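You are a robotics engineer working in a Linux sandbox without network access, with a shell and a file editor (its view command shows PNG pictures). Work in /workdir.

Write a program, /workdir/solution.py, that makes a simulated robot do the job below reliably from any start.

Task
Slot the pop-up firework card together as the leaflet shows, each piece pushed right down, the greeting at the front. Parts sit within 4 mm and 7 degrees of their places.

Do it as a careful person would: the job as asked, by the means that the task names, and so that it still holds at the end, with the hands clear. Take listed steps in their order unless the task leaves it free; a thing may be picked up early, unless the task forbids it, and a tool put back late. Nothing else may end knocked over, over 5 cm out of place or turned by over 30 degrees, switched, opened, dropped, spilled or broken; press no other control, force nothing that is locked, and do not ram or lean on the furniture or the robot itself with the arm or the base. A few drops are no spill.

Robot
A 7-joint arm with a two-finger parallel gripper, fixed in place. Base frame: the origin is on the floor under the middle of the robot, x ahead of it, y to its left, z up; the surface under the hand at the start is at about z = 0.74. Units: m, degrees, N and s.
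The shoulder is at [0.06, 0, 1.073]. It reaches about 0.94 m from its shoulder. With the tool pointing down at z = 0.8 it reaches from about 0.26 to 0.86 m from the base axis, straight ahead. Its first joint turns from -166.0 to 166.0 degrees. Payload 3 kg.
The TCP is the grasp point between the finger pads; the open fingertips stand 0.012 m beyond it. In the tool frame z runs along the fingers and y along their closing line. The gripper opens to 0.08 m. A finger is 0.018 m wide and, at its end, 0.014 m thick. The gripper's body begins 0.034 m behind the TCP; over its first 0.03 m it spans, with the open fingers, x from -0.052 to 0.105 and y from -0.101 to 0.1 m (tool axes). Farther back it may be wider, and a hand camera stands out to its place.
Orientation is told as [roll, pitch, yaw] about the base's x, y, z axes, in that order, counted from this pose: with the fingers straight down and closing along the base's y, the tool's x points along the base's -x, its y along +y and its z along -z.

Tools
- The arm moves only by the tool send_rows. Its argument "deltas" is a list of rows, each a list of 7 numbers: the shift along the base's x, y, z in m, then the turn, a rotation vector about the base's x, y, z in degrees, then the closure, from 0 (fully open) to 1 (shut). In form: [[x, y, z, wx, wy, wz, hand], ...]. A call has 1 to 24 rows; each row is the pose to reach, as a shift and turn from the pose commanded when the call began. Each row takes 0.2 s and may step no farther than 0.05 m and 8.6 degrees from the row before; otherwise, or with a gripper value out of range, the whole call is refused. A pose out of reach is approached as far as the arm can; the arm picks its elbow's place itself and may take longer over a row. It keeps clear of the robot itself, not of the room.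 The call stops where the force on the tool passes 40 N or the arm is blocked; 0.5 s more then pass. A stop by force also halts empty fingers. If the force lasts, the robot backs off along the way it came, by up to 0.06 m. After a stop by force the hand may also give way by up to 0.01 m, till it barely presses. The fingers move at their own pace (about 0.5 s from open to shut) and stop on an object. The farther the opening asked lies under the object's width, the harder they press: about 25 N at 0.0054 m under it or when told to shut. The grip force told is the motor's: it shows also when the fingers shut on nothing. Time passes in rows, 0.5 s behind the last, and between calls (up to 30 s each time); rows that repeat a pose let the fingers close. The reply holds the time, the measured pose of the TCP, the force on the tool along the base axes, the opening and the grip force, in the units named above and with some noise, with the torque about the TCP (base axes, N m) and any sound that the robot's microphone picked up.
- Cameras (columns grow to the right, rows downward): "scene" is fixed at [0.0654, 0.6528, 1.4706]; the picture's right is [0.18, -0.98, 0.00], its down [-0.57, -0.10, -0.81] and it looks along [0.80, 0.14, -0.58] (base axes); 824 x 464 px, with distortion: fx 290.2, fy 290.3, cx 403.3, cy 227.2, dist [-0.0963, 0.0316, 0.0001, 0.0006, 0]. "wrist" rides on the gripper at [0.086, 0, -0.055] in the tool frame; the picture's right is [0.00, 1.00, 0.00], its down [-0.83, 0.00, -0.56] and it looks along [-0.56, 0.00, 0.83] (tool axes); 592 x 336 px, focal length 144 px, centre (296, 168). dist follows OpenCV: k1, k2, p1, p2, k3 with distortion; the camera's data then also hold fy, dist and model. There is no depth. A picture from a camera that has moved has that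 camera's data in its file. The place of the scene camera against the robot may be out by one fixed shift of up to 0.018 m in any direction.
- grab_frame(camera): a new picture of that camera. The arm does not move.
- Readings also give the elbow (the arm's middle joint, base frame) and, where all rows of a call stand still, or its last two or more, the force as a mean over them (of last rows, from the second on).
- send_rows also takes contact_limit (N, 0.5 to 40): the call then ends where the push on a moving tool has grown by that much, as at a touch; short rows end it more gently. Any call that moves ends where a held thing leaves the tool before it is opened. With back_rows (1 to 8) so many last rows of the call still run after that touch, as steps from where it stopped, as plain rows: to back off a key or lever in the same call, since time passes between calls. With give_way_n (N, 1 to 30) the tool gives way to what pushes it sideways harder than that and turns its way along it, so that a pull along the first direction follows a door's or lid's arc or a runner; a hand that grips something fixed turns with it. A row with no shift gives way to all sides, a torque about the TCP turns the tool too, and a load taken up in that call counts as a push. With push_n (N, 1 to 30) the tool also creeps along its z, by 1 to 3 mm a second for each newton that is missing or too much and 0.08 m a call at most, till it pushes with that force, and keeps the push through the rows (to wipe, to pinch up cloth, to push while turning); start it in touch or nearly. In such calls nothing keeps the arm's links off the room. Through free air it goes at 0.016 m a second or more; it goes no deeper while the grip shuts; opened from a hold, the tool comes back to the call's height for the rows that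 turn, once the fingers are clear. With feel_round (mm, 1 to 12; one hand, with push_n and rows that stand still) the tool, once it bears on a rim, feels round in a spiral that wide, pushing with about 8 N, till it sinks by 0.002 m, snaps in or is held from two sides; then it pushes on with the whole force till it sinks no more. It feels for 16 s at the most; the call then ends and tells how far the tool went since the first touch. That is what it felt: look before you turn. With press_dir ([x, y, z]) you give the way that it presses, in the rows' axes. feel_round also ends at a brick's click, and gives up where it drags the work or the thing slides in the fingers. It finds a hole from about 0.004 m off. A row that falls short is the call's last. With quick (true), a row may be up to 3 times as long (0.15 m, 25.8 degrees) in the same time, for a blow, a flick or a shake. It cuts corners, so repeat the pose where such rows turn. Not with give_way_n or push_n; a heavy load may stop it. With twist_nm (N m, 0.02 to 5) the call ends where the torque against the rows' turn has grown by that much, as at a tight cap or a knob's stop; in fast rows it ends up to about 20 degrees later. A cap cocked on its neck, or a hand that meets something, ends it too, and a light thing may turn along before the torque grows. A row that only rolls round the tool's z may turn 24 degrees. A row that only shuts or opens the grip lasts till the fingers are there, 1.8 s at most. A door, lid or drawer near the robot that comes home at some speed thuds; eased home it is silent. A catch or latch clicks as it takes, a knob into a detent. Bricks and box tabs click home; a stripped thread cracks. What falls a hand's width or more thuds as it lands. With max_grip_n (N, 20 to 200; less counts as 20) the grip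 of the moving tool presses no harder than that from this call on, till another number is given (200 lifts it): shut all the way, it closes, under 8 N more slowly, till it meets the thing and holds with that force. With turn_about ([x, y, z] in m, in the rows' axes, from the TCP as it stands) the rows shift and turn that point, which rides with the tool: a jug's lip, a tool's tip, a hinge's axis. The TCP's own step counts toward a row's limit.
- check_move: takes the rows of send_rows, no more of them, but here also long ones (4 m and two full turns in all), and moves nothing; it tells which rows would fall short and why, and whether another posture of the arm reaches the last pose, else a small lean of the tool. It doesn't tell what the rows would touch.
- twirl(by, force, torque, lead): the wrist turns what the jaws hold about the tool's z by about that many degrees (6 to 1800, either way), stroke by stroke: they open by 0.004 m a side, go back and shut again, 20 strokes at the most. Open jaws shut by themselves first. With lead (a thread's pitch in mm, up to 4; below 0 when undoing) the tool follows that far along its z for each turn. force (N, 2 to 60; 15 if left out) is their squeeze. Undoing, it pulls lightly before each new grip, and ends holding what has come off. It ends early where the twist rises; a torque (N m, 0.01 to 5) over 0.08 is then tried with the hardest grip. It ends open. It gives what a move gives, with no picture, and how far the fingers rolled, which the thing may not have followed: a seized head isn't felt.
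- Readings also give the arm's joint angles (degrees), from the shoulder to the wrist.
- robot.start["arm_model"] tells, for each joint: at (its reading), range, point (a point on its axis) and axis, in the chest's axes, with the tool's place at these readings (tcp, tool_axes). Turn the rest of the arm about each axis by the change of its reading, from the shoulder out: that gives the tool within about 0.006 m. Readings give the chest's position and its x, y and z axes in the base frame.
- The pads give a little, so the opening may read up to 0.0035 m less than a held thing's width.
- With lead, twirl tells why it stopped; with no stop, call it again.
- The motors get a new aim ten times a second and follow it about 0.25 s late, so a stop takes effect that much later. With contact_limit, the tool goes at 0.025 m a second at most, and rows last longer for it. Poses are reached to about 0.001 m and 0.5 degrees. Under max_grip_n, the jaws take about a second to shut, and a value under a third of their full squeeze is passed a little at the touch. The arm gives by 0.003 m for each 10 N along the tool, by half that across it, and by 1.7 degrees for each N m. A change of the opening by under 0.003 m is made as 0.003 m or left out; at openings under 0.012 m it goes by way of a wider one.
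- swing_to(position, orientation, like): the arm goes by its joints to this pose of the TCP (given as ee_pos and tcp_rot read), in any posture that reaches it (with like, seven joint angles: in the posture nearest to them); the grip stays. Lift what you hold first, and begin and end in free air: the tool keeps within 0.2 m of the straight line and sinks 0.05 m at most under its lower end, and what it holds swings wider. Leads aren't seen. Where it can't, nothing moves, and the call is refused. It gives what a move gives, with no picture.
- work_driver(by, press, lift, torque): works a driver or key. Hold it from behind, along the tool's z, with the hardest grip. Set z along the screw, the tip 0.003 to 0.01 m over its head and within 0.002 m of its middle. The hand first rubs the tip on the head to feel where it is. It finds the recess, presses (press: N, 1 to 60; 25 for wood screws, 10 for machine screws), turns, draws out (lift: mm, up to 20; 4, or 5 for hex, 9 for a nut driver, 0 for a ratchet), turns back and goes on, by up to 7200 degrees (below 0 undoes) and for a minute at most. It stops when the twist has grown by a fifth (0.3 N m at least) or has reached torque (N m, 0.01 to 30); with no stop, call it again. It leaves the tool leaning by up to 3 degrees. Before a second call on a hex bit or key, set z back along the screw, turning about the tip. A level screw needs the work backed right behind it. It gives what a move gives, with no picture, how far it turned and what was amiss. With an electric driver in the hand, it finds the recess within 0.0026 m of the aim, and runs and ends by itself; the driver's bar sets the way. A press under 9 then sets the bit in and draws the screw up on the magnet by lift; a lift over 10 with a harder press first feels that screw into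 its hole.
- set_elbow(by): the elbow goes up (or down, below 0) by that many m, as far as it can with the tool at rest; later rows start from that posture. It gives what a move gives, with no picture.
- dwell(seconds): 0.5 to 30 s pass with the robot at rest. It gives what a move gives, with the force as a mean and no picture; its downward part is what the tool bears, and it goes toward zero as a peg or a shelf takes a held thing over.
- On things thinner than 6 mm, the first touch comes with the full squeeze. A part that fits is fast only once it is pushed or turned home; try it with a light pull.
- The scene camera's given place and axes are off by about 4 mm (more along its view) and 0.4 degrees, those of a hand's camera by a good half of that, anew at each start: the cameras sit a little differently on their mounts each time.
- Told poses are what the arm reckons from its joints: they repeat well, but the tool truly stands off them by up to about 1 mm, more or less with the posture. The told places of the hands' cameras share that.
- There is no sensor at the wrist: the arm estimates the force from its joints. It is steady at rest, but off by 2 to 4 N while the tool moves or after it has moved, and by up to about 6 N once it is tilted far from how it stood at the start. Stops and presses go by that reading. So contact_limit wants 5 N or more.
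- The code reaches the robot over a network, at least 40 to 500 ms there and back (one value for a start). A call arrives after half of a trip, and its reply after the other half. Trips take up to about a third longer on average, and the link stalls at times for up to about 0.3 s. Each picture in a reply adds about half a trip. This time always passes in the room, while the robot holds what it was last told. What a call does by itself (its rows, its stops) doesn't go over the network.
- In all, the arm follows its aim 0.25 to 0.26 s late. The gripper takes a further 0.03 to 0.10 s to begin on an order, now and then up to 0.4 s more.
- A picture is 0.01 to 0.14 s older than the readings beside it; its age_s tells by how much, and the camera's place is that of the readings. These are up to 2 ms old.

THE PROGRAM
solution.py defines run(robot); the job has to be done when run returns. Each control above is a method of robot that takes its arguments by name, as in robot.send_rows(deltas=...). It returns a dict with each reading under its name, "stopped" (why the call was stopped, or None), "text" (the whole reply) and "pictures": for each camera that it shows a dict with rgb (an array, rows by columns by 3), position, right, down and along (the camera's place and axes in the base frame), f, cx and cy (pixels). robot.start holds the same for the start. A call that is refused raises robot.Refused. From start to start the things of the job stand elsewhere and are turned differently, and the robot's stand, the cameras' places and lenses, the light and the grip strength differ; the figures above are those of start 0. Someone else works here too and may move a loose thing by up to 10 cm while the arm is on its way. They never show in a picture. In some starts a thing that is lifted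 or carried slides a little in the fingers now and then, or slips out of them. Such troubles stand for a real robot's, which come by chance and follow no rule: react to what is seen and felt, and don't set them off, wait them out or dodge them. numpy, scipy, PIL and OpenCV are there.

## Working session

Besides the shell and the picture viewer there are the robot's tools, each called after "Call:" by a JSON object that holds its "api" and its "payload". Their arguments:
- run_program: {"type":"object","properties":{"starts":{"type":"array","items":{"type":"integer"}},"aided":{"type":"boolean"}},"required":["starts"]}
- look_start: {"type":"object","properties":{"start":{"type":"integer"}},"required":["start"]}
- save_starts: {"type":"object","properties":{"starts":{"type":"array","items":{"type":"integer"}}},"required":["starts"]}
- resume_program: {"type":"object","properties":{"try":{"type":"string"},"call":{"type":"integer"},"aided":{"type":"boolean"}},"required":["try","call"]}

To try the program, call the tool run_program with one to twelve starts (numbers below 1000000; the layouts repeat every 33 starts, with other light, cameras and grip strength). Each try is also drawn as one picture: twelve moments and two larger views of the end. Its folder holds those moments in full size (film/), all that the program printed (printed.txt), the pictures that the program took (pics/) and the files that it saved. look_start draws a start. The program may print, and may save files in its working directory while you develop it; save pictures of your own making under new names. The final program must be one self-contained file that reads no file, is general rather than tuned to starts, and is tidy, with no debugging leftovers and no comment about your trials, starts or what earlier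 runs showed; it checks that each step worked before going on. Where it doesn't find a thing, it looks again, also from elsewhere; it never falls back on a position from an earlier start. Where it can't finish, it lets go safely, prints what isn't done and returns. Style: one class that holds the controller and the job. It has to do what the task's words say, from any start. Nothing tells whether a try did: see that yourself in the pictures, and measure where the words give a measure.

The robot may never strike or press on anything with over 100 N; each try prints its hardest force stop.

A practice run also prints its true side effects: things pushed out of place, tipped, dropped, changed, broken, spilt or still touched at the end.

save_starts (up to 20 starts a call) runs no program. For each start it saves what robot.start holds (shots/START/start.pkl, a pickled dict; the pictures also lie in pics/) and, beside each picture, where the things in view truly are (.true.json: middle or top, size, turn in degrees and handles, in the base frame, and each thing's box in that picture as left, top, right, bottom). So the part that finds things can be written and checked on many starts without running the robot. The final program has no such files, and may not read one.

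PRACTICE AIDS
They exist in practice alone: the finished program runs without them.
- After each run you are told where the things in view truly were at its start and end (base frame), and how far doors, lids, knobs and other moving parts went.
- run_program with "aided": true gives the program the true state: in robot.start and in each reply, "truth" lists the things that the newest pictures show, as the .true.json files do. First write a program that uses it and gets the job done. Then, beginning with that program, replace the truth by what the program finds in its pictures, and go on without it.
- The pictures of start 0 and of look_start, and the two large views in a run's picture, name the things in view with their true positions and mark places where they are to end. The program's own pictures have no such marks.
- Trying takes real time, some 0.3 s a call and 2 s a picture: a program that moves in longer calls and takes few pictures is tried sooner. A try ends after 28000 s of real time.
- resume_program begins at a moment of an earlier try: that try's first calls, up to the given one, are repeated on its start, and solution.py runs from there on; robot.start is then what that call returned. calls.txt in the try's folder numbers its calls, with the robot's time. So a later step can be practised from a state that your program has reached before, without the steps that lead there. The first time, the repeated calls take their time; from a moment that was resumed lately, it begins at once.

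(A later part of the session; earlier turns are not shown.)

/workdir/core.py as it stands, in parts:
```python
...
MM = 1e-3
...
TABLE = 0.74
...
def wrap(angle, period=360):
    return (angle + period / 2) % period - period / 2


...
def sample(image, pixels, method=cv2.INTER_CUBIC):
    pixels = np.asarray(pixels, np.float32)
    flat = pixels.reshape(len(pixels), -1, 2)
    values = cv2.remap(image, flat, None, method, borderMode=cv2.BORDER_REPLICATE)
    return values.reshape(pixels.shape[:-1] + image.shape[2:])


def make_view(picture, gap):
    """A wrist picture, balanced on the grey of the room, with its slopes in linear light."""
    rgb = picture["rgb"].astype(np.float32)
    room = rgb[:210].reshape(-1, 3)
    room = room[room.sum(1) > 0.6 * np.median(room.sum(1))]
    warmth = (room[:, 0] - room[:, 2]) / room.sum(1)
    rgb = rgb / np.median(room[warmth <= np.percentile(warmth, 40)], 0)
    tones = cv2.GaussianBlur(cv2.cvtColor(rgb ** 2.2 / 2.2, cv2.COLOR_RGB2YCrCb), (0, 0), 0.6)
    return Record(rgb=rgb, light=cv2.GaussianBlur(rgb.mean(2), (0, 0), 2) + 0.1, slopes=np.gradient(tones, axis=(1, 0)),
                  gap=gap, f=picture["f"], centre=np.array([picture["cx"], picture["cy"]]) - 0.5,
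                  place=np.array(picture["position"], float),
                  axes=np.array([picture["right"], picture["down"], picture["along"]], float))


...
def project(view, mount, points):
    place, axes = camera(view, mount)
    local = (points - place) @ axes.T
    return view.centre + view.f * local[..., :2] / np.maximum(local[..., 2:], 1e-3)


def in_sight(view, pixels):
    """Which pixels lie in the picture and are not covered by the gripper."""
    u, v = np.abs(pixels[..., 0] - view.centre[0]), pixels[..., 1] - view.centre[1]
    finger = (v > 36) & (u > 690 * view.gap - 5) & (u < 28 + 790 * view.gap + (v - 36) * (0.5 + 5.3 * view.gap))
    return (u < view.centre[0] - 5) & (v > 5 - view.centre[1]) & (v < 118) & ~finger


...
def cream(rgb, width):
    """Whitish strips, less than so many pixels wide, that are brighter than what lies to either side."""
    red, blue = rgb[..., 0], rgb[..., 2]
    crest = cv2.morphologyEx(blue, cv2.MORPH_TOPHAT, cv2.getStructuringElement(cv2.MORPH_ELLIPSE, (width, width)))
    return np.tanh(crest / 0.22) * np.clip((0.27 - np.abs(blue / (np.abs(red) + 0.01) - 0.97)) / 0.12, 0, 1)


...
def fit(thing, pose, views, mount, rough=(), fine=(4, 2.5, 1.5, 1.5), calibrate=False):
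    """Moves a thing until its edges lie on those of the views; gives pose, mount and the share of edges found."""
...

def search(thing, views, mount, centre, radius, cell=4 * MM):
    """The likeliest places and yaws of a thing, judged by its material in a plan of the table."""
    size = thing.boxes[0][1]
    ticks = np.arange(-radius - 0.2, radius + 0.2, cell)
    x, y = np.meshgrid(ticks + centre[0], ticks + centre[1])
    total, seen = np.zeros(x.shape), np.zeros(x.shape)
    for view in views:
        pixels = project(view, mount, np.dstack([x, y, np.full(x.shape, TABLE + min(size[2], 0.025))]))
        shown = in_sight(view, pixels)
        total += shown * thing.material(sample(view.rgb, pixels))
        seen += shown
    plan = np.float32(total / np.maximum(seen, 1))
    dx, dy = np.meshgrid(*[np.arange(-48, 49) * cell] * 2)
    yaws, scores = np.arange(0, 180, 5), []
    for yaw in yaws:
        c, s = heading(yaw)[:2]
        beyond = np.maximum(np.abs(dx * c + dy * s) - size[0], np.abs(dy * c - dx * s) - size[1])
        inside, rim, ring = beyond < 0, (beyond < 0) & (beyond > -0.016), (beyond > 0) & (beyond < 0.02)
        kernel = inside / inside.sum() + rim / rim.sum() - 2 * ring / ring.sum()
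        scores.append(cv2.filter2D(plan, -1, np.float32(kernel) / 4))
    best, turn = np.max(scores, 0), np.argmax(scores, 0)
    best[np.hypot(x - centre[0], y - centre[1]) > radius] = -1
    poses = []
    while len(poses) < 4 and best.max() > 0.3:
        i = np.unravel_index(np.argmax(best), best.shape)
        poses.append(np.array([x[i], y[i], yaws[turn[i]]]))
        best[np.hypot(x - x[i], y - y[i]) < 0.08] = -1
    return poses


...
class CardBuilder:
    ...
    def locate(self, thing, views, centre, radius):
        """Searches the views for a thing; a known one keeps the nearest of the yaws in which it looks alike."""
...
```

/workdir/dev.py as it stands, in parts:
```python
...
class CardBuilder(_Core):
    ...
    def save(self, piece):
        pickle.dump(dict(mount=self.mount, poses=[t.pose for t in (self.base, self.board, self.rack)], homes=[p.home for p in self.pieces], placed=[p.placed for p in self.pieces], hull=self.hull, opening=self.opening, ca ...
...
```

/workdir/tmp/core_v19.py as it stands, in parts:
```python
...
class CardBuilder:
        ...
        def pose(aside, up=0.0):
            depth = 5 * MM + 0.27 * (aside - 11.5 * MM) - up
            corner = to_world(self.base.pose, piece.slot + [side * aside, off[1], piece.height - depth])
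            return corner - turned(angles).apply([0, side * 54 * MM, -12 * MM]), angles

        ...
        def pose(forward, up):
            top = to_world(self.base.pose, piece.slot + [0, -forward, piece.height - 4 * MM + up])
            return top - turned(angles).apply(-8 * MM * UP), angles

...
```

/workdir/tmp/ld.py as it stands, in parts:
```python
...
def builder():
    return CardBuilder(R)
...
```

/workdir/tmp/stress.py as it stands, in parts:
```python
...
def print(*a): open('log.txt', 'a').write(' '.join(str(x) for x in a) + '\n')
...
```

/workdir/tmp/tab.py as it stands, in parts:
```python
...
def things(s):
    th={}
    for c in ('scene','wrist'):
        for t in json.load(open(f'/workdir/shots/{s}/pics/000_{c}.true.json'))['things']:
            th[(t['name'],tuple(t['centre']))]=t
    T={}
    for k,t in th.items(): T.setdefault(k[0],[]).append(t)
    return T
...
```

Call:
{"api": "run_program", "payload": {"starts": [72,73,74,75,76,77], "aided": true}}

```text
start 72: the program ran to its end; ended at 1839 s after 1217 calls; force stops 0; side effects: none; picture: runs/072_start72/film.png
truly, at the start (base frame, m): pop-up card base middle [0.57, 0.3, 0.765], turned 146.0 degrees; slotted card strut middle [0.68, 0.161, 0.763], turned 33.0 degrees; slotted card strut middle [0.713, 0.111, 0.763], turned 33.0 degrees; slotted card strut middle [0.746, 0.061, 0.763], turned 33.0 degrees; short firework cut-out middle [0.316, 0.445, 0.781], turned -38.0 degrees; short firework cut-out middle [0.368, 0.405, 0.781], turned -38.0 degrees; short firework cut-out middle [0.264, 0.486, 0.781], turned -38.0 degrees; medium firework cut-out middle [0.414, 0.464, 0.794], turned -38.0 degrees; medium firework cut-out middle [0.31, 0.545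, 0.794], turned -38.0 degrees; medium firework cut-out middle [0.362, 0.504, 0.794], turned -38.0 degrees; tall firework cut-out middle [0.358, 0.606, 0.807], turned -38.0 degrees; tall firework cut-out middle [0.462, 0.524, 0.807], turned -38.0 degrees; tall firework cut-out middle [0.41, 0.565, 0.807], turned -38.0 degrees; night sky backdrop middle [0.815, 0.178, 0.818], turned -57.0 degrees; strut board middle [0.746, 0.133, 0.751], turned -57.0 degrees
truly, at the end (base frame, m): pop-up card base middle [0.567, 0.307, 0.765], turned -34.0 degrees; slotted card strut middle [0.534, 0.329, 0.776], turned 56.0 degrees; slotted card strut middle [0.567, 0.307, 0.776], turned 56.0 degrees; slotted card strut middle [0.6, 0.285, 0.776], turned 56.0 degrees; short firework cut-out middle [0.51, 0.298, 0.798], turned -34.0 degrees; short firework cut-out middle [0.545, 0.275, 0.798], turned -34.0 degrees; short firework cut-out middle [0.579, 0.253, 0.798], turned 146.0 degrees; medium firework cut-out middle [0.227, 0.665, 0.755], turned 159.0 degrees; medium firework cut-out middle [0.559, 0.294, 0.811], turned -34.0 degrees; medium firework cut-out middle [0.591, 0.272, 0.811], turned 146.0 degrees; tall firework cut-out middle [0.538, 0.337, 0.824], turned -34.0 degrees; tall firework cut-out middle [0.572, 0.315, 0.824], turned -34.0 degrees; tall firework cut-out middle [0.607, 0.294, 0.824], turned -33.0 degrees; night sky backdrop middle [0.587, 0.338, 0.835], turned -34.0 degrees; strut board middle [0.746, 0.133, 0.751], turned -57.0 degrees; cut-out board middle [0.361, 0.503, 0.751], turned -38.0 degrees

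start 73: the program ran to its end; ended at 4199 s after 2357 calls; force stops 5, the hardest at 40 N; side effects: none; picture: runs/072_start73/film.png
truly, at the start (base frame, m): pop-up card base middle [0.664, 0.316, 0.765], turned 82.0 degrees; slotted card strut middle [0.716, 0.139, 0.763], turned 52.0 degrees; slotted card strut middle [0.763, 0.102, 0.763], turned 52.0 degrees; slotted card strut middle [0.811, 0.065, 0.763], turned 52.0 degrees; short firework cut-out middle [0.371, 0.474, 0.781], turned -46.0 degrees; short firework cut-out middle [0.417, 0.427, 0.781], turned -46.0 degrees; short firework cut-out middle [0.325, 0.522, 0.781], turned -46.0 degrees; medium firework cut-out middle [0.471, 0.479, 0.794], turned -46.0 degrees; medium firework cut-out middle [0.379, 0.574, 0.794], turned -46.0 degrees; medium firework cut-out middle [0.425, 0.526, 0.794], turned -46.0 degrees; tall firework cut-out middle [0.435, 0.627, 0.807], turned -46.0 degrees; tall firework cut-out middle [0.526, 0.532, 0.807], turned -46.0 degrees; tall firework cut-out middle [0.481, 0.58, 0.807], turned -46.0 degrees; night sky backdrop middle [0.839, 0.199, 0.818], turned -38.0 degrees; strut board middle [0.788, 0.134, 0.751], turned -38.0 degrees
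truly, at the end (base frame, m): pop-up card base middle [0.648, 0.337, 0.765], turned -48.0 degrees; slotted card strut middle [0.622, 0.367, 0.776], turned 41.0 degrees; slotted card strut middle [0.648, 0.337, 0.776], turned 41.0 degrees; slotted card strut middle [0.675, 0.307, 0.776], turned 41.0 degrees; short firework cut-out middle [0.592, 0.341, 0.798], turned -49.0 degrees; short firework cut-out middle [0.619, 0.311, 0.798], turned -49.0 degrees; short firework cut-out middle [0.646, 0.282, 0.798], turned -49.0 degrees; medium firework cut-out middle [0.616, 0.358, 0.811], turned -49.0 degrees; medium firework cut-out middle [0.637, 0.326, 0.811], turned -49.0 degrees; medium firework cut-out middle [0.663, 0.297, 0.811], turned -49.0 degrees; tall firework cut-out middle [0.629, 0.379, 0.824], turned -49.0 degrees; tall firework cut-out middle [0.655, 0.343, 0.824], turned -49.0 degrees; tall firework cut-out middle [0.682, 0.313, 0.824], turned -49.0 degrees; night sky backdrop middle [0.678, 0.363, 0.835], turned -48.0 degrees; strut board middle [0.786, 0.134, 0.751], turned -38.0 degrees; pop-up card leaflet middle [0.801, 0.573, 0.873], turned -43.0 degrees

start 74: the program ran to its end; ended at 1606 s after 1071 calls; force stops 0; side effects: none; picture: runs/072_start74/film.png
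truly, at the start (base frame, m): pop-up card base middle [0.424, 0.418, 0.765], turned 17.0 degrees; slotted card strut middle [0.51, 0.235, 0.763], turned 59.0 degrees; slotted card strut middle [0.561, 0.203, 0.763], turned 59.0 degrees; slotted card strut middle [0.612, 0.172, 0.763], turned 59.0 degrees; short firework cut-out middle [0.156, 0.538, 0.781], turned -40.0 degrees; short firework cut-out middle [0.207, 0.495, 0.781], turned -40.0 degrees; short firework cut-out middle [0.106, 0.58, 0.781], turned -40.0 degrees; medium firework cut-out middle [0.255, 0.552, 0.794], turned -40.0 degrees; medium firework cut-out middle [0.155, 0.638, 0.794], turned -40.0 degrees; medium firework cut-out middle [0.205, 0.595, 0.794], turned -40.0 degrees; tall firework cut-out middle [0.204, 0.696, 0.807], turned -40.0 degrees; tall firework cut-out middle [0.305, 0.611, 0.807], turned -40.0 degrees; tall firework cut-out middle [0.255, 0.653, 0.807], turned -40.0 degrees; night sky backdrop middle [0.625, 0.308, 0.818], turned -31.0 degrees; cut-out board middle [0.205, 0.595, 0.751], turned -40.0 degrees
truly, at the end (base frame, m): pop-up card base middle [0.432, 0.423, 0.765], turned -37.0 degrees; slotted card strut middle [0.401, 0.448, 0.776], turned 53.0 degrees; slotted card strut middle [0.432, 0.424, 0.776], turned 53.0 degrees; slotted card strut middle [0.464, 0.4, 0.776], turned 52.0 degrees; short firework cut-out middle [0.376, 0.418, 0.798], turned 143.0 degrees; short firework cut-out middle [0.409, 0.393, 0.798], turned -37.0 degrees; short firework cut-out middle [0.441, 0.369, 0.798], turned -38.0 degrees; medium firework cut-out middle [0.392, 0.435, 0.811], turned -37.0 degrees; medium firework cut-out middle [0.423, 0.412, 0.811], turned -37.0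 degrees; medium firework cut-out middle [0.455, 0.387, 0.811], turned -37.0 degrees; tall firework cut-out middle [0.406, 0.455, 0.824], turned -37.0 degrees; tall firework cut-out middle [0.438, 0.431, 0.824], turned -37.0 degrees; tall firework cut-out middle [0.47, 0.407, 0.824], turned -38.0 degrees; night sky backdrop middle [0.456, 0.454, 0.835], turned 143.0 degrees; strut board middle [0.579, 0.233, 0.751], turned -31.0 degrees; cut-out board middle [0.205, 0.595, 0.751], turned -40.0 degrees

start 75: the program ran to its end; ended at 3122 s after 1723 calls; force stops 0; side effects: none; picture: runs/072_start75/film.png
truly, at the start (base frame, m): pop-up card base middle [0.582, 0.296, 0.765], turned 100.0 degrees; slotted card strut middle [0.734, 0.209, 0.763], turned 31.0 degrees; slotted card strut middle [0.765, 0.158, 0.763], turned 31.0 degrees; slotted card strut middle [0.795, 0.106, 0.763], turned 31.0 degrees; short firework cut-out middle [0.362, 0.465, 0.781], turned -38.0 degrees; short firework cut-out middle [0.414, 0.424, 0.781], turned -38.0 degrees; short firework cut-out middle [0.311, 0.506, 0.781], turned -38.0 degrees; medium firework cut-out middle [0.461, 0.483, 0.794], turned -38.0 degrees; medium firework cut-out middle [0.357, 0.565, 0.794], turned -38.0 degrees; medium firework cut-out middle [0.409, 0.524, 0.794], turned -38.0 degrees; tall firework cut-out middle [0.404, 0.625, 0.807], turned -38.0 degrees; tall firework cut-out middle [0.508, 0.544, 0.807], turned -38.0 degrees; tall firework cut-out middle [0.456, 0.584, 0.807], turned -38.0 degrees; night sky backdrop middle [0.87, 0.22, 0.818], turned -59.0 degrees; strut board middle [0.799, 0.178, 0.751], turned -59.0 degrees
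truly, at the end (base frame, m): pop-up card base middle [0.581, 0.309, 0.765], turned -38.0 degrees; slotted card strut middle [0.549, 0.334, 0.776], turned 52.0 degrees; slotted card strut middle [0.581, 0.31, 0.776], turned 52.0 degrees; slotted card strut middle [0.612, 0.285, 0.776], turned 52.0 degrees; short firework cut-out middle [0.526, 0.303, 0.798], turned -38.0 degrees; short firework cut-out middle [0.557, 0.279, 0.798], turned -38.0 degrees; short firework cut-out middle [0.59, 0.253, 0.798], turned -38.0 degrees; medium firework cut-out middle [0.539, 0.323, 0.811], turned -38.0 degrees; medium firework cut-out middle [0.571, 0.298, 0.811], turned 142.0 degrees; medium firework cut-out middle [0.603, 0.276, 0.811], turned -38.0 degrees; tall firework cut-out middle [0.554, 0.342, 0.824], turned -38.0 degrees; tall firework cut-out middle [0.587, 0.317, 0.824], turned -38.0 degrees; tall firework cut-out middle [0.618, 0.293, 0.824], turned 142.0 degrees; night sky backdrop middle [0.605, 0.341, 0.835], turned -38.0 degrees; strut board middle [0.798, 0.178, 0.751], turned -59.0 degrees; cut-out board middle [0.397, 0.533, 0.751], turned -38.0 degrees

start 76: the program ran to its end; ended at 1302 s after 838 calls; force stops 0; side effects: none; picture: runs/072_start76/film.png
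truly, at the start (base frame, m): pop-up card base middle [0.489, 0.42, 0.765], turned -127.0 degrees; slotted card strut middle [0.706, 0.272, 0.763], turned 43.0 degrees; slotted card strut middle [0.747, 0.229, 0.763], turned 43.0 degrees; slotted card strut middle [0.788, 0.185, 0.763], turned 43.0 degrees; short firework cut-out middle [0.334, 0.57, 0.781], turned -44.0 degrees; short firework cut-out middle [0.381, 0.524, 0.781], turned -44.0 degrees; short firework cut-out middle [0.286, 0.615, 0.781], turned -44.0 degrees; medium firework cut-out middle [0.433, 0.578, 0.794], turned -44.0 degrees; medium firework cut-out middle [0.338, 0.669, 0.794], turned -44.0 degrees; medium firework cut-out middle [0.386, 0.624, 0.794], turned -44.0 degrees; tall firework cut-out middle [0.391, 0.725, 0.807], turned -44.0 degrees; tall firework cut-out middle [0.486, 0.633, 0.807], turned -44.0 degrees; tall firework cut-out middle [0.439, 0.679, 0.807], turned -44.0 degrees; night sky backdrop middle [0.837, 0.312, 0.818], turned -47.0 degrees
truly, at the end (base frame, m): pop-up card base middle [0.478, 0.413, 0.765], turned -40.0 degrees; slotted card strut middle [0.448, 0.439, 0.776], turned 49.0 degrees; slotted card strut middle [0.479, 0.413, 0.776], turned 50.0 degrees; slotted card strut middle [0.509, 0.388, 0.776], turned 50.0 degrees; short firework cut-out middle [0.422, 0.409, 0.798], turned -41.0 degrees; short firework cut-out middle [0.454, 0.384, 0.798], turned -40.0 degrees; short firework cut-out middle [0.484, 0.358, 0.798], turned -40.0 degrees; medium firework cut-out middle [0.436, 0.429, 0.811], turned -41.0 degrees; medium firework cut-out middle [0.471, 0.399, 0.811], turned -40.0 degrees; medium firework cut-out middle [0.5, 0.375, 0.811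], turned -40.0 degrees; tall firework cut-out middle [0.25, 0.786, 0.752], turned -113.0 degrees; tall firework cut-out middle [0.485, 0.42, 0.824], turned -40.0 degrees; tall firework cut-out middle [0.515, 0.395, 0.824], turned -40.0 degrees; night sky backdrop middle [0.502, 0.441, 0.835], turned -40.0 degrees; cut-out board middle [0.375, 0.607, 0.751], turned -44.0 degrees; strut board middle [0.777, 0.256, 0.751], turned -47.0 degrees

start 77: the program ran to its end; ended at 1491 s after 1003 calls; force stops 0; side effects: none; picture: runs/072_start77/film.png
truly, at the start (base frame, m): pop-up card base middle [0.609, 0.26, 0.765], turned -128.0 degrees; slotted card strut middle [0.703, 0.114, 0.763], turned 33.0 degrees; slotted card strut middle [0.735, 0.063, 0.763], turned 33.0 degrees; slotted card strut middle [0.768, 0.013, 0.763], turned 33.0 degrees; short firework cut-out middle [0.368, 0.396, 0.781], turned -42.0 degrees; short firework cut-out middle [0.417, 0.351, 0.781], turned -42.0 degrees; short firework cut-out middle [0.319, 0.44, 0.781], turned -42.0 degrees; medium firework cut-out middle [0.467, 0.407, 0.794], turned -42.0 degrees; medium firework cut-out middle [0.369, 0.496, 0.794], turned -42.0 degrees; medium firework cut-out middle [0.418, 0.451, 0.794], turned -42.0 degrees; tall firework cut-out middle [0.421, 0.553, 0.807], turned -42.0 degrees; tall firework cut-out middle [0.519, 0.464, 0.807], turned -42.0 degrees; tall firework cut-out middle [0.47, 0.508, 0.807], turned -42.0 degrees; night sky backdrop middle [0.838, 0.129, 0.818], turned -57.0 degrees; cut-out board middle [0.418, 0.451, 0.751], turned -42.0 degrees
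truly, at the end (base frame, m): pop-up card base middle [0.612, 0.263, 0.765], turned -42.0 degrees; slotted card strut middle [0.583, 0.29, 0.776], turned 48.0 degrees; slotted card strut middle [0.613, 0.263, 0.776], turned 48.0 degrees; slotted card strut middle [0.642, 0.237, 0.776], turned 48.0 degrees; short firework cut-out middle [0.557, 0.261, 0.798], turned -54.0 degrees; short firework cut-out middle [0.586, 0.234, 0.798], turned -29.0 degrees; short firework cut-out middle [0.577, 0.253, 0.774], turned -42.0 degrees; medium firework cut-out middle [0.572, 0.279, 0.811], turned -42.0 degrees; medium firework cut-out middle [0.604, 0.254, 0.811], turned -42.0 degrees; medium firework cut-out middle [0.632, 0.225, 0.811], turned -42.0 degrees; tall firework cut-out middle [0.589, 0.297, 0.824], turned -42.0 degrees; tall firework cut-out middle [0.619, 0.27, 0.824], turned -42.0 degrees; tall firework cut-out middle [0.648, 0.244, 0.824], turned -42.0 degrees; night sky backdrop middle [0.637, 0.29, 0.835], turned -42.0 degrees; strut board middle [0.753, 0.082, 0.751], turned -58.0 degrees; cut-out board middle [0.419, 0.452, 0.751], turned -42.0 degrees
```

```bash
cd /workdir && cp core.py solution.py; python3 tmp/ss.py 072 | sed 's/ > untwist [^>]*\]//g' | cut -c1-420
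```

```text
== 072_start72
  DROP left strut c104 v22 [155 -36 70] > v27[173 -41 23] r0 t0 > grip w3 0,0R ok
  DROP right strut c194 v34 [202 -53 70] > [226 -61 37] r0 t0 > grip w3 0,0R ok
  DROP short yellow c297 v46 [-1 -20 142] > v51[23 -21 40] r17 t17 BAD(0.33 -1 1 6 t170) > grip w3 0,-17R ok > X > X > X > X > X > X > X > X ...30 > grip w3 0,0R ok
  DROP short teal c603 v83 [-7 -20 137] > v94[-106 -20 17] r-82 t88 > grip w3 8,29 ok > [-488 -37 17] r-82 t82 > grip w3 0,-9S ok > [-423 -47 32] r0 t0 > grip w3 0,0R ok
  DROP medium yellow c770 v113 [-42 5 176] > v118[6 6 51] r-33 t33 BAD(0.43 -1 1 7 t152) > grip w3 0,33RS ok
  ! ERROR the base is no longer to be seen
  ! FAILED medium yellow > X
  DROP medium pink c880 v131 [-30 6 163] > v142[-92 5 46] r-1 t1 > grip w3 0,1RS ok
  DROP tall pink c990 v149 [-99 32 175] > [-127 -13 1] r0 t90 > drag True [-35 -72 0] > [-160 -81 1] r0 t90 > grip w7 0,-20S ok > [-412 -36 59] r0 t0 > grip w3 0,0RS ok
  FINAL -40,0/0 0,0/0 40,0/0 | -3,-0/5 -1,-0/0 -0,+0/0 +0,-3/5 -1,-3/5 -1,-4/5 -0,-4/5 +0,-2/3 bd -1,-3/2
== 072_start73
  ? > X > X > X
  DROP middle strut c156 v23 [142 -47 128] > v28[163 -74 23] r0 t0 > grip w3 0,0R ok
  DROP short pink c259 v35 [-40 -21 141] > v40[-19 -24 43] r22 t23 BAD(0.37 -1 1 9 t168) > grip w3 0,23R ok > X > X > X > X > X > X > X ...144
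  DROP medium pink c1886 v255 [-145 -22 139] > v260[-124 -37 17] r83 t85 > grip w3 -4,0 ok > [-478 -120 16] r-84 t85 > grip w3 0,-19S ok ...16 > grip w7 0,-20S ok
  slip at c2016 grip [-132 -121 260] > [-409 -172 1] r0 t90 > grip w7 0,-20S ok > [-412 -139 46] r0 t1 > grip w3 0,0RS ok ...12
  DROP tall teal c2139 v291 [-361 33 152] > [-360 34 67] r0 t0 > grip w3 0,0RS ok
  FINAL -40,0/0 -1,0/0 40,0/0 | -1,-0/0 -0,+0/0 -1,+1/0 +2,+3/7 +0,-2/5 -1,-2/5 -5,+1/5 -1,-4/5 -0,-3/5 bd -0,+1/0
== 072_start74
  DROP middle strut c107 v20 [118 -19 129] > [121 -26 14] r0 t0 > grip w3 0,0R ok > X
  DROP short pink c230 v33 [-42 -21 142] > v38[-18 -21 44] r-19 t19 BAD(0.40 -1 1 10 t169) > grip w3 -5,19R ok > X > X > X > X > X > X > X > X ...46
  DROP short teal c659 v79 [-140 -51 114] > v84[-167 -72 33] r1 t1 > grip w3 0,-1R ok
  DROP tall pink c869 v106 [-215 71 152] > [-215 71 68] r0 t0 > grip w3 0,0RS ok
  DROP tall yellow c935 v115 [-195 48 151] > v120[-252 52 67] r0 t0 > grip w3 0,0RS ok
  DROP backdrop c1005 v127 [175 34 185] > v132[222 24 76] r0 t3 > grip w3 0,0RS ok
  FINAL -40,0/0 -1,0/0 39,0/0 | -2,+0/5 -1,+0/0 -1,+1/0 +0,-3/5 -1,-2/5 -0,-3/5 -1,-4/5 -1,-4/5 -1,-4/5 bd -0,-1/0
== 072_start75
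  DROP middle strut c108 v20 [67 0 96] > [96 -0 15] r0 t0 > drag True [0 -20 0] > [97 -18 14] r0 t0 > drag True [-0 -80 0] > [97 -96 14] r0 t0 > grip w3 0,0R ok
  DROP short pink c278 v44 [-99 -20 125] > [-110 13 1] r0 t89 > drag True [-38 -93 0] > [-145 -74 1] r0 t90 > grip w22 0,-9 ok > [-459 -22 1] r0 t90 > grip w35 0,-20S ok > [-393 -29 33] r0 t0 ...13
  DROP short yellow c481 v71 [-1 -37 142] > v76[1 -21 71] r3 t3 > grip w3 0,-3R ok
  DROP short teal c540 v80 [-202 -30 100] > v91[-275 -30 42] r0 t0 > grip w3 0,0R ok
  DROP medium teal c656 v101 [-268 46 126] > [-333 86 22] r0 t104 > drag True [-59 -8 0] > [-348 77 24] r-2 t107 ...43
  DROP tall teal c1109 v158 [-151 79 162] > [-111 103 16] r-84 t86 > grip w3 0,0 ok > [-472 2 17] r86 t86 ...19 > grip w3 0,0RS ok
  DROP tall pink c1277 v179 [-169 95 158] > v184[-193 54 10] r0 t90 > grip w7 0,-19S ok > [-407 -32 59] r0 t0 > grip w3 0,0RS ok
  DROP tall yellow c1391 v194 [-218 119 151] > [-279 61 26] r-1 t104 > grip w7 0,-10 ok ...33
  FINAL -41,0/0 -1,0/0 39,0/0 | +0,+0/0 -1,+0/0 +1,-0/5 -2,-2/6 -1,-2/5 -2,-0/4 -2,-4/5 -0,-3/5 -1,-3/5 bd -1,+1/0
== 072_start76
  DROP short pink c171 v26 [-99 -20 124] > [-124 -23 43] r0 t1 > grip w3 0,0R ok > X > X ...13
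  DROP medium teal c399 v49 [-194 51 125] > [-258 52 54] r-1 t1 > grip w3 0,1RS ok
  DROP tall teal c547 v72 [-40 14 209] > [-38 9 83] r10 t39 > grip w3 -25,-12RS ok
  ! ERROR the base is no longer to be seen
  ! FAILED tall teal
  DROP tall yellow c651 v89 [-99 31 176] > [-69 39 52] r-38 t39 > grip w3 -7,29S ok > [-334 -6 59] r0 t0 ...13 > grip w3 0,0RS ok
  FINAL -39,1/0 2,1/0 41,1/0 | +1,+0/0 +1,+2/0 +1,+1/0 -2,-1/6 +5,-2/7 +2,-2/5 +2,-3/5 +1,-3/5 bd +1,-2/2
== 072_start77
  DROP right strut c131 v23 [120 -14 87] > v28[145 -38 23] r0 t0 > grip w3 0,0R ok
  DROP short yellow c227 v35 [-110 -28 122] > v40[-137 -47 32] r0 t2 > grip w3 0,0R ok
  DROP short teal c288 v44 [39 -20 141] > v49[-19 -19 40] r1 t2 BAD(0.35 1 1 5 t3) > grip w35 0,20S MISSED 0.0 > seek v85 NOT FOUND [array([-19., -32., 34])] ...23 > seek v163 NOT FOUND [array([-19., -32., 34])]
  ! ERROR a fallen piece could not be picked up
  ! FAILED short teal
  DROP tall teal c742 v180 [-226 67 151] > [-288 70 68] r0 t0 > grip w35 0,0S ok > [-396 -80 59] r0 t0 ...12 > grip w3 0,0RS ok
  FINAL -40,0/0 0,-1/0 39,-1/0 | -0,-0/0 -20,+7/14 -1,-3/5 -0,-0/0 -0,-3/5 -0,-4/5 +0,-4/5 -1,-4/5 bd +0,-3/2
```

```bash
cd /workdir && for s in 72 76; do grep -B12 'no longer' runs/072_start$s/log.txt | cut -c1-150; done; grep -n '^! DROP\|STOP.*40\|STOP.*block' runs/072_start73/log.txt | cut -c1-150 | head -12; sed -n '/left strut clock/,/middle strut clock/p' runs/072_start73/log.txt | grep -v track | cut -c1-150
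```

```text
medium yellow cut-out clock 1147.2 call 757
  track v112 cut-out board True 0.81 [-0.1   0.76 -0.  ] (array([0. , 0.4]), -0.0)
! DROP medium yellow cut-out call 770 v 113 [-42.   5. 176.]
Trouble: dropped.
! untwist seek medium yellow cut-out [65.5, 19.0, -26.6, 118.6, 11.8, 45.1, 73.8]
   loose 0.4288380061434231 [0.606 0.284 0.754]
! seek v118 c788 0.43 [ 6.  6. 51.] yaw -2 roll -33 tilt 33 err [-1.  1.  7.] 152
!  grip w3 rp 0,33 ready stands ok
 locate base False [  0.577   0.298 324.477] False
 locate base False [  0.577   0.298 324.477] False
 locate base False [  0.577   0.298 324.477] False
 locate base False [  0.577   0.298 324.477] False
! ERROR the base is no longer to be seen
! DROP tall teal cut-out call 547 v 72 [-40.  14. 209.]
Trouble: dropped.
! untwist seek tall teal cut-out [24.5, 21.6, 25.6, 110.7, -12.0, 50.3, -79.8]
! untwist seek tall teal cut-out [24.9, 14.6, 21.6, 124.0, -7.8, 42.9, -17.0]
   loose 0.44199404914560037 [0.491 0.486 0.779]
! seek v77 c566 0.44 [-38.   9.  83.] yaw -5 roll 10 tilt 39 err [-2. -1.  1.] 40
! untwist grip [28.8, 31.1, 21.7, 96.3, -13.1, 54.8, -163.2]
!  grip w3 rp -25,-12 ready stands ok
 locate base False [  0.49    0.423 316.151] False
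 locate base False [  0.49    0.423 316.151] False
 locate base False [  0.49    0.423 316.151] False
 locate base False [  0.49    0.423 316.151] False
! ERROR the base is no longer to be seen
37:! DROP middle strut call 156 v 23 [142. -47. 128.]
55:! DROP short pink cut-out call 259 v 35 [-40. -21. 141.]
113:   STOP stopped in row 20: the force on the tool passed its limit at 40 N (the [0.245 0.677 0.755] [0.1, -2.1, -0.8]
119:   STOP stopped in row 10: the force on the tool passed its limit at 40 N (the [0.236 0.67  0.755] [-0.3, -1.1, -2.8]
124:   STOP stopped in row 20: the force on the tool passed its limit at 40 N (the [0.244 0.677 0.755] [-0.1, -1.7, -3.2]
128:   STOP stopped in row 12: the force on the tool passed its limit at 40 N (the [0.238 0.672 0.755] [-0.9, -0.7, -1.7]
160:   STOP stopped in row 7: the force on the tool passed its limit at 40 N (the  [0.233 0.668 0.755] [0.3, -1.4, -2.8]
302:! DROP medium pink cut-out call 1886 v 255 [-145.  -22.  139.]
348:! DROP tall teal cut-out call 2139 v 291 [-361.   33.  152.]
left strut clock 112.2 call 58
! untwist take left strut [49.6, 16.7, -22.9, 117.9, 8.4, 47.0, -22.2]
   slide [-1.09 -0.54  0.03]
   insert False off [-0.3  0.   3. ] [ 0.1  0.  -0.2] [0.1, -0.8, -1.3]
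   slide [-0.77  0.87  3.5 ]
   STOP stopped in row 6: the force on the tool changed by as much as was aske [0.619 0.365 0.808] [0.8, -1.2, -1.2]
   insert False off [-0.   1.4 18.2] [-0.3  0.3  0. ] [0.8, -1.2, -1.2]
   slide [-0.63 -3.2   2.86]
   insert False off [-0.1  0.7  2.9] [ 0.  -0.4  0. ] [-1.1, -1.2, 2.7]
   slide [-0.46 -3.4   2.14]
   insert True off [-0.3 -0.7  1.2] [-0.2  0.1 -0.4] [0.3, 0.4, -1.0]
   CARD -40,0/0 |  
middle strut clock 222.9 call 143
```

```bash
cd /workdir && cat tmp/ds.py; ls tmp/*.pk
```

```text
"""Builds the list of seek situations with their truth."""
from ld import *
import glob, os, re
def kind(piece): return piece.name.split()[0]+' fire' if 'cut' in piece.name else piece.name.split()[-1][:5]
def setup(case):
    b=builder(); ps=[pickle.load(open(f,'rb')) for f in case['files']]
    views=[make_view(p,p['gap']) for p in ps]; b.mount=ps[-1]['mount']
    for t,p in zip((b.base,b.board,b.rack),ps[-1]['poses']): t.pose=np.array(p)
    for p,h,st in zip(b.pieces,case['homes'],case['status']):
        p.home=np.array(h); p.placed=st=='slot'; p.lost=case['centre'] if st=='lost' else None
    return b,b.pieces[case['index']],views,ps
if __name__=='__main__':
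    cases=[]
    for d in sorted(glob.glob('/workdir/runs/0*')):
        fs=sorted(glob.glob(d+'/v*.pkl'))
        sts=sorted(glob.glob(d+'/state*.pk')) or sorted(glob.glob('/workdir/runs/*_'+d.split('_')[-1]+'/state*.pk'))
        if not sts or not os.path.exists(d+'/log.txt') or 'seek' not in open(d+'/log.txt').read(): continue
        homes=pickle.load(open(sts[0],'rb'))['homes']
        ps=[pickle.load(open(f,'rb')) for f in fs]; i=0; seen=[]
        while i+3<len(ps):
            n=6 if abs(abs(wrap(ps[i+1]['rot'][2]-ps[i]['rot'][2]))-50)<12 else 4; g=ps[i:i+n]
            if not all(p['tag']==g[0]['tag'] and p['tag'].startswith('seek') and p['truth'] for p in g): i+=1; continue
            files=fs[i:i+n]; i+=n
            b=builder()
            if len(homes)!=13: break
            for t,p in zip((b.base,b.board,b.rack),g[-1]['poses']): t.pose=np.array(p)
            piece=[p for p in b.pieces if p.name==g[0]['tag'][5:]][0]
            centre=np.mean([np.array(p['position'])+0.156*heading(p['rot'][2]) for p in g[1:3]],0)
            truth={(t['name'],tuple(t['centre'])):t for p in g for t in p['truth']}; truth=list(truth.values())
            status=[]; used=set()
            for p,h in zip(b.pieces,homes):
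                st='lost'
                if p is not piece:
                    for name,at in (('slot',to_world(b.base.pose,p.slot+p.height/2*UP)),('home',to_world(p.holder.pose,np.array(h)+p.height/2*UP))):
                        m=[k for k,t in enumerate(truth) if kind(p) in t['name'] and np.linalg.norm(t['centre']-at)<0.009]
                        if m and st=='lost': st=name; used|=set(m)
                    if st=='lost' and b.pieces.index(p)>b.pieces.index(piece): st='home'
                status.append(st)
            cand=[t for k,t in enumerate(truth) if kind(piece) in t['name'] and k not in used]
            if not cand: continue
            cand=[t for t in cand if t['tilt']>3 or not any(np.linalg.norm(t['centre']-to_world(p.holder.pose,np.array(h)+p.height/2*UP))<0.02 for p,h in zip(b.pieces[:3],homes) if p is not piece and b.pieces.index(p)>b.pieces.index(piece))] or cand
            t=min(cand,key=lambda t:np.linalg.norm(t['centre'][:2]-centre[:2])); far=np.linalg.norm(t['centre'][:2]-centre[:2])
            key=(piece.name,np.array(t['centre']),far>0.13)
            if any(k[0]==key[0] and np.linalg.norm(k[1]-key[1])<0.008 and k[2]==key[2] for k in seen): continue
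            seen.append(key)
            cases.append(dict(files=files,homes=homes,status=status,index=b.pieces.index(piece),centre=centre,truth=t,far=far,name=d[-11:].lstrip('/')+' '+files[0][-8:-4]+' '+piece.name.replace(' cut-out',''),rel=to_local(b.base.pose,t['centre'])))
    pickle.dump(cases,open('cases.pk','wb'))
    import collections; print(len(cases),collections.Counter((c['name'].split()[-1][:5] if c['index'] in (0,1,2,12) else 'cut',c['far']>0.13) for c in cases))
tmp/cases.pk
tmp/s116.pk
```

```bash
cd /workdir && cat tmp/ld.py; cat > tmp/t5.py <<'E'
from ld import *
from PIL import Image
W=Image.new('RGB',(1250,500)); k=0
for d,n0 in (('072_start72',119),('072_start76',78)):
    ps=[pickle.load(open('/workdir/runs/%s/v%03d.pkl'%(d,n),'rb')) for n in range(n0,n0+5)]
    b=builder(); b.mount=ps[0]['mount']; vs=[make_view(p,p['gap']) for p in ps]
    t=[t for t in ps[0]['truth'] if t['name'].endswith('base')][0]; true=np.r_[t['centre'][:2],t['yaw']]
    print(d,ps[0]['poses'][0],true,t['tilt'])
    for i,(p,v) in enumerate(zip(ps,vs)):
        print(' ',p['tag'],p['ee'],p['rot'],'share at truth %.2f'%fit(b.base,true,[v],b.mount)[2], [(g-true).round(3).tolist() for g in search(b.base,vs[1:i+1] or [v],b.mount,true,0.2)])
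        u,w=project(v,b.mount,np.array(t['centre'])).astype(int)
        W.paste(Image.fromarray(p['rgb']).crop((u-62,w-62,u+63,w+63)).resize((250,250),Image.LANCZOS),(250*i,250*k))
    k+=1
W.save('/workdir/tmp/a.png')
E
cd tmp; python3 t5.py
```

```text
import sys, pickle, numpy as np, cv2
sys.path.insert(0,'/workdir')
import core
from core import *
np.set_printoptions(suppress=True, linewidth=200, precision=3)
def ld(run, n):
    import glob
    d = glob.glob('/workdir/runs/%03d_*' % run)[0]
    p = pickle.load(open('%s/v%03d.pkl' % (d, n), 'rb'))
    return p, make_view(p, p['gap'])
class R: 
    start = {'chest position':[0,0,1.073]}
def builder():
    return CardBuilder(R)
def tile(ims, cols, name='/workdir/tmp/m.png'):
    h=max(i.shape[0] for i in ims); w=max(i.shape[1] for i in ims)
    ims=[np.pad(i,((0,h-i.shape[0]),(0,w-i.shape[1]),(0,0))) for i in ims]
    while len(ims)%cols: ims.append(ims[0]*0)
    cv2.imwrite(name, np.vstack([np.hstack(ims[i:i+cols]) for i in range(0,len(ims),cols)])[...,::-1])
def big(p, s=3, box=None):
    im=cv2.resize(p['rgb'],None,fx=s,fy=s,interpolation=cv2.INTER_CUBIC); return im
def dots(im, px, s, col=(255,0,0), r=1):
    for u,v in np.asarray(px).reshape(-1,2):
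        if abs(u)<5000 and abs(v)<5000: cv2.circle(im,(int(round((u+.5)*s-.5)),int(round((v+.5)*s-.5))),r,col,-1)
def lds(run, s, n):
    p = pickle.load(open('/workdir/runs/%03d_start%d/v%03d.pkl' % (run, s, n), 'rb'))
    return p, make_view(p, p['gap'])
def nviews(run, s):
    import glob
    return len(glob.glob('/workdir/runs/%03d_start%d/v*.pkl' % (run, s)))
072_start72 [  0.577   0.298 324.477] [  0.566   0.305 -34.   ] 0
  put medium yellow cut-out [0.5351, 0.3123, 0.9156] [-0.2, 0.2, 144.7] share at truth 0.95 [[0.02, -0.012, 89.0]]
  put medium yellow cut-out [0.5343, 0.3119, 1.0077] [-0.1, 0.1, 144.7] share at truth 0.93 [[0.02, -0.012, 89.0]]
  put medium yellow cut-out [0.491, 0.2477, 1.0294] [-0.1, -0.1, 29.8] share at truth 0.96 [[0.024, -0.012, 89.0]]
  put medium yellow cut-out [0.5945, 0.1994, 1.0306] [0.1, 0.3, 99.6] share at truth 0.95 [[0.024, -0.012, 89.0]]
  put medium yellow cut-out [0.4832, 0.3324, 1.0301] [0.0, -0.3, -19.6] share at truth 0.91 [[0.024, -0.012, 89.0]]
072_start76 [  0.49    0.423 316.151] [  0.478   0.413 -41.   ] 0
  put tall teal cut-out [0.4645, 0.4651, 0.9541] [0.0, -0.2, 136.2] share at truth 0.80 [[0.012, 0.032, 46.0]]
  put tall teal cut-out [0.4648, 0.4652, 1.0266] [0.1, -0.2, 136.2] share at truth 0.88 [[0.016, -0.016, 91.0], [-0.132, -0.148, 176.0]]
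  put tall teal cut-out [0.4186, 0.3528, 1.0292] [0.0, 0.1, 44.5] share at truth 0.94 [[0.02, -0.02, 91.0]]
  put tall teal cut-out [0.5308, 0.3331, 1.0311] [-0.1, 0.2, 114.3] share at truth 0.81 [[0.02, -0.012, 91.0]]
  put tall teal cut-out [0.3898, 0.433, 1.0297] [0.1, -0.2, -4.9] share at truth 0.92 [[0.02, -0.012, 91.0]]
```

View /workdir/tmp/a.png

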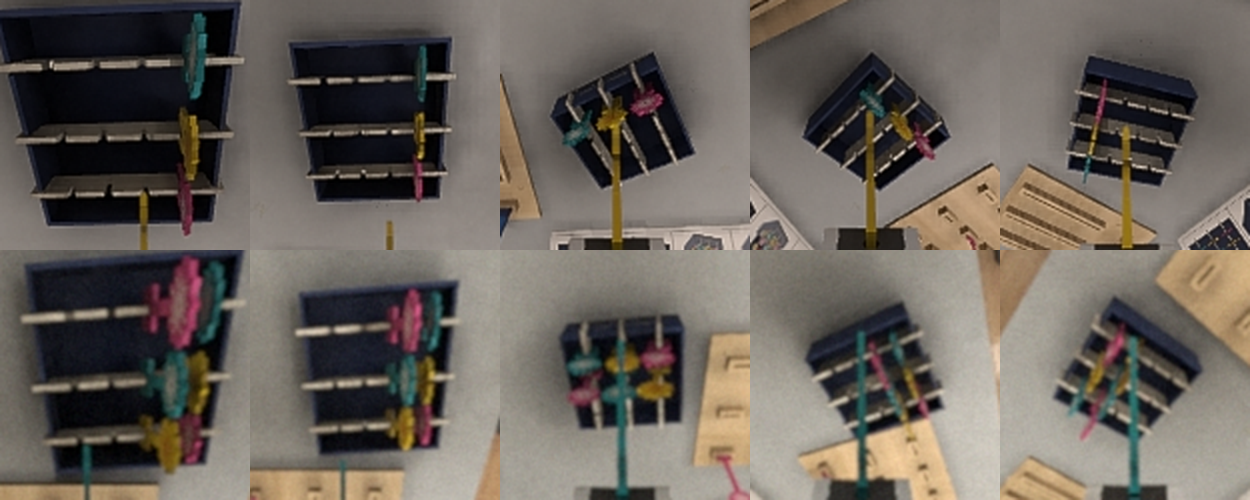

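```bash
cd /workdir/tmp && cat > bl.py <<'E'
from ld import *
import glob,random,os,time,collections
from multiprocessing import Pool
cv2.setNumThreads(1)
NAMES=('base','cut-out board','strut board')
def one(c):
    f,k=c; p=pickle.load(open(f,'rb')); b=builder(); b.mount=p['mount']; th=b.things[k]
    t=[t for t in p['truth'] if t['name'].endswith(NAMES[k])][0]; true=np.r_[t['centre'][:2],t['yaw']]
    r=np.random.default_rng(len(f)+int(f[-7:-4])); th.pose=true+[*r.uniform(-0.07,0.07,2),r.uniform(-20,20)]
    t0=time.process_time(); ok=b.locate(th,[make_view(p,p['gap'])],th.pose,0.2)
    good=ok and np.linalg.norm(th.pose[:2]-true[:2])<0.004 and abs(wrap(th.pose[2]-true[2]))<2.5
    return 'good' if good else 'WRONG' if ok else 'none',time.process_time()-t0
if not os.path.exists('bl.pk'):
    fs=sorted(glob.glob('/workdir/runs/0[67]*/v*.pkl')); random.seed(1); random.shuffle(fs); cs=[]; n=[0,0,0]
    for f in fs:
        p=pickle.load(open(f,'rb'))
        if not p['truth'] or p['tag']=='survey' or p['ee'][2]<0.94 or p['tag'].startswith('seek') and random.random()<0.5: continue
        v=make_view(p,p['gap'])
        for k in range(3):
            t=[t for t in p['truth'] if t['name'].endswith(NAMES[k])]
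            if t and n[k]<(200,40,40)[k] and np.linalg.norm(np.array(t[0]['centre'][:2])-p['ee'][:2])<(0.12,0.2,0.2)[k]: cs.append((f,k)); n[k]+=1
        if sum(n)>=280: break
    pickle.dump(cs,open('bl.pk','wb'))
cs=pickle.load(open('bl.pk','rb')); res=Pool(2).map(one,cs,4)
print(sorted(collections.Counter((c[1],r[0]) for c,r in zip(cs,res)).items()),np.mean([r[1] for r in res]))
pickle.dump([(c,r) for c,r in zip(cs,res) if r[0]!='good'],open('blbad.pk','wb'))
E
time python3 bl.py
cd .. && python3 - <<'E'
s=open('core.py').read()
a="    plan = np.float32(total / np.maximum(seen, 1))\n"
b="    plan = cv2.morphologyEx(np.float32(total / np.maximum(seen, 1)), cv2.MORPH_CLOSE, disc(11))\n"
assert a in s; s=s.replace(a,b)
s=s.replace("cv2.MORPH_TOPHAT, cv2.getStructuringElement(cv2.MORPH_ELLIPSE, (width, width)))","cv2.MORPH_TOPHAT, disc(width))")
s=s.replace("def make_view(","def disc(width):\n    return cv2.getStructuringElement(cv2.MORPH_ELLIPSE, (width, width))\n\n\ndef make_view(")
s=s.replace("judged by its material in a plan of the table.","judged by its material in a plan of the table with its gaps closed.")
open('core.py','w').write(s)
E
cd tmp; time python3 bl.py
```

```text
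[((0, 'WRONG'), 2), ((0, 'good'), 24), ((0, 'none'), 174), ((1, 'good'), 6), ((2, 'good'), 31), ((2, 'none'), 9)] 0.27267258032926844
[((0, 'WRONG'), 1), ((0, 'good'), 108), ((0, 'none'), 91), ((1, 'good'), 6), ((2, 'good'), 31), ((2, 'none'), 9)] 0.24666598889430888
real	1m7.329s
user	1m39.236s
sys	0m4.739s

real	0m37.693s
user	1m12.681s
sys	0m1.598s
```

```bash
cd /workdir/tmp && cat > t6.py <<'E'
from ld import *
bad=pickle.load(open('blbad.pk','rb')); k0=int(sys.argv[1])
for (f,k),r in [x for x in bad if x[0][1]==k0][:int(sys.argv[2])]:
    p=pickle.load(open(f,'rb')); b=builder(); b.mount=p['mount']; th=b.things[k]; v=make_view(p,p['gap'])
    t=[t for t in p['truth'] if t['name'].endswith(th.name)][0]; true=np.r_[t['centre'][:2],t['yaw']]
    e=lambda g:[round(float(np.linalg.norm(g[:2]-true[:2])*1e3)),round(float(wrap(g[2]-true[2],90)))]
    gs=search(th,[v],b.mount,true,0.2)
    print(r[0],f[-20:-4],p['tag'][:12],'%.2f'%p['ee'][2],'share %.2f'%fit(th,true,[v],b.mount)[2],'rough from truth',e(fit(th,true,[v],b.mount,rough=(14,10,6),fine=())[0]),e(fit(th,true,[v],b.mount,rough=(8,4))[0]),[(e(g),e(fit(th,g,[v],b.mount,rough=(14,10,6),fine=())[0])) for g in gs[:1]])
E
python3 t6.py 0 22; python3 t6.py 2 5
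```

```text
none 060_start49/v102 inspect 0.95 share 0.90 rough from truth [1, 0] [1, 0] [([29, 3], [24, 1])]
none 063_start54/v070 inspect 0.95 share 0.76 rough from truth [0, 0] [0, 0] [([24, 28], [19, 21])]
none 063_start54/v035 inspect 0.95 share 0.91 rough from truth [1, 0] [0, 0] [([28, 3], [38, 0])]
none 060_start48/v079 inspect 0.95 share 0.87 rough from truth [1, 0] [1, 0] [([28, 4], [23, 3])]
none 072_start76/v068 inspect 0.95 share 0.89 rough from truth [2, 0] [1, 0] [([32, -26], [23, -23])]
none 063_start60/v058 inspect 0.95 share 0.88 rough from truth [1, 1] [0, 1] [([17, 10], [1, 5])]
none 063_start57/v069 inspect 0.95 share 0.78 rough from truth [1, 1] [1, 0] [([23, 22], [27, 12])]
none 060_start51/v057 put tall tea 0.95 share 0.90 rough from truth [0, 0] [1, 0] [([14, 2], [6, 0])]
none 063_start62/v037 inspect 0.95 share 0.96 rough from truth [1, 1] [1, 0] [([29, 2], [37, 0])]
none 066_start58/v059 inspect 0.95 share 0.77 rough from truth [1, 0] [1, 0] [([28, 26], [29, 28])]
none 072_start74/v136 inspect 0.95 share 0.78 rough from truth [2, 0] [1, 0] [([45, 42], [44, 45])]
none 072_start77/v086 inspect 0.95 share 0.97 rough from truth [1, 0] [1, 0] [([28, 2], [6, 0])]
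none 060_start50/v084 inspect 0.95 share 0.93 rough from truth [2, 0] [0, 0] [([28, -2], [2, 5])]
none 062_start48/v045 inspect 0.95 share 0.79 rough from truth [1, 0] [1, 1] [([31, 4], [30, 4])]
none 072_start72/v176 put backdrop 0.97 share 0.87 rough from truth [1, 0] [0, 0] [([14, -1], [13, -1])]
none 066_start70/v065 inspect 0.95 share 0.87 rough from truth [2, 0] [1, 0] [([24, 6], [15, 12])]
none 066_start63/v077 inspect 0.95 share 0.79 rough from truth [1, 1] [0, 0] [([29, -3], [34, -6])]
none 063_start59/v075 inspect 0.95 share 0.71 rough from truth [1, 0] [1, 0] [([27, 1], [25, 0])]
none 066_start70/v077 inspect 0.95 share 0.79 rough from truth [1, 0] [1, 0] [([23, 16], [24, 9])]
none 063_start61/v061 inspect 0.95 share 0.91 rough from truth [1, 0] [0, 0] [([24, 1], [1, -4])]
none 063_start60/v047 inspect 0.95 share 0.94 rough from truth [0, 0] [1, 0] [([40, 40], [42, 41])]
none 066_start70/v064 inspect 0.95 share 0.82 rough from truth [1, 0] [1, 0] [([43, -44], [22, -44])]
none 061_start48/v044 seek backdro 0.99 share 0.08 rough from truth [13, 0] [18, 0] []
none 061_start48/v017 seek backdro 0.99 share 0.01 rough from truth [16, 0] [2, -1] [([187, 2], [186, 0])]
none 061_start48/v027 seek backdro 0.99 share 0.14 rough from truth [13, 0] [12, 0] []
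none 061_start48/v024 seek backdro 0.99 share 0.01 rough from truth [12, 0] [11, 0] []
none 061_start48/v048 inspect 0.95 share 0.15 rough from truth [10, 1] [9, 0] []
```

```bash
cd /workdir && python3 - <<'E'
s=open('core.py').read()
i=s.index('def search('); j=s.index("    dx, dy = np.meshgrid")
s=s[:i]+'''def search(thing, views, mount, centre, radius, cell=4 * MM):
    """The likeliest places and yaws of a thing, judged by where its material shows at both its foot and its top."""
    size = thing.boxes[0][1]
    ticks = np.arange(-radius - 0.2, radius + 0.2, cell)
    x, y = np.meshgrid(ticks + centre[0], ticks + centre[1])
    total, seen = np.zeros(x.shape), np.zeros(x.shape)
    for view in views:
        layers = [project(view, mount, np.dstack([x, y, np.full(x.shape, TABLE + z)])) for z in (0, size[2])]
        shown = in_sight(view, layers[0]) & in_sight(view, layers[1])
        total += shown * np.min([cv2.morphologyEx(thing.material(sample(view.rgb, pixels)), cv2.MORPH_CLOSE, disc(11))
                                 for pixels in layers], 0)
        seen += shown
    plan = np.float32(total / np.maximum(seen, 1))
'''+s[j:]
open('core.py','w').write(s)
E
cd tmp; python3 bl.py; python3 t6.py 0 12; sed -i 's/MORPH_CLOSE, disc(11)/MORPH_CLOSE, disc(17)/' ../core.py; python3 bl.py
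```

```text
[((0, 'good'), 170), ((0, 'none'), 30), ((1, 'good'), 6), ((2, 'good'), 31), ((2, 'none'), 9)] 0.22680254058536586
none 063_start54/v070 inspect 0.95 share 0.76 rough from truth [0, 0] [0, 0] [([14, 8], [1, 0])]
none 060_start48/v079 inspect 0.95 share 0.87 rough from truth [1, 0] [1, 0] [([14, -1], [19, 2])]
none 072_start76/v068 inspect 0.95 share 0.89 rough from truth [2, 0] [1, 0] [([20, -21], [19, -17])]
none 062_start48/v045 inspect 0.95 share 0.79 rough from truth [1, 0] [1, 1] [([11, -1], [1, 0])]
none 063_start59/v075 inspect 0.95 share 0.71 rough from truth [1, 0] [1, 0] [([23, -4], [1, 0])]
none 061_start48/v027 seek backdro 0.99 share 0.07 rough from truth [12, -9] [5, -1] []
none 061_start48/v024 seek backdro 0.99 share 0.04 rough from truth [8, -7] [11, -7] []
none 072_start74/v140 inspect 0.95 share 0.74 rough from truth [1, 0] [1, 0] [([28, -28], [27, -29])]
none 061_start48/v048 inspect 0.95 share 0.05 rough from truth [15, 0] [3, -1] []
none 063_start59/v070 inspect 0.95 share 0.73 rough from truth [1, 0] [1, 0] [([23, -4], [1, 0])]
none 072_start75/v234 inspect 0.95 share 0.81 rough from truth [1, 1] [1, 0] [([11, 13], [8, 8])]
none 061_start48/v054 inspect 1.03 share 0.01 rough from truth [0, 0] [2, 0] []
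[((0, 'good'), 188), ((0, 'none'), 12), ((1, 'good'), 6), ((2, 'good'), 30), ((2, 'none'), 10)] 0.24973367699593496
```

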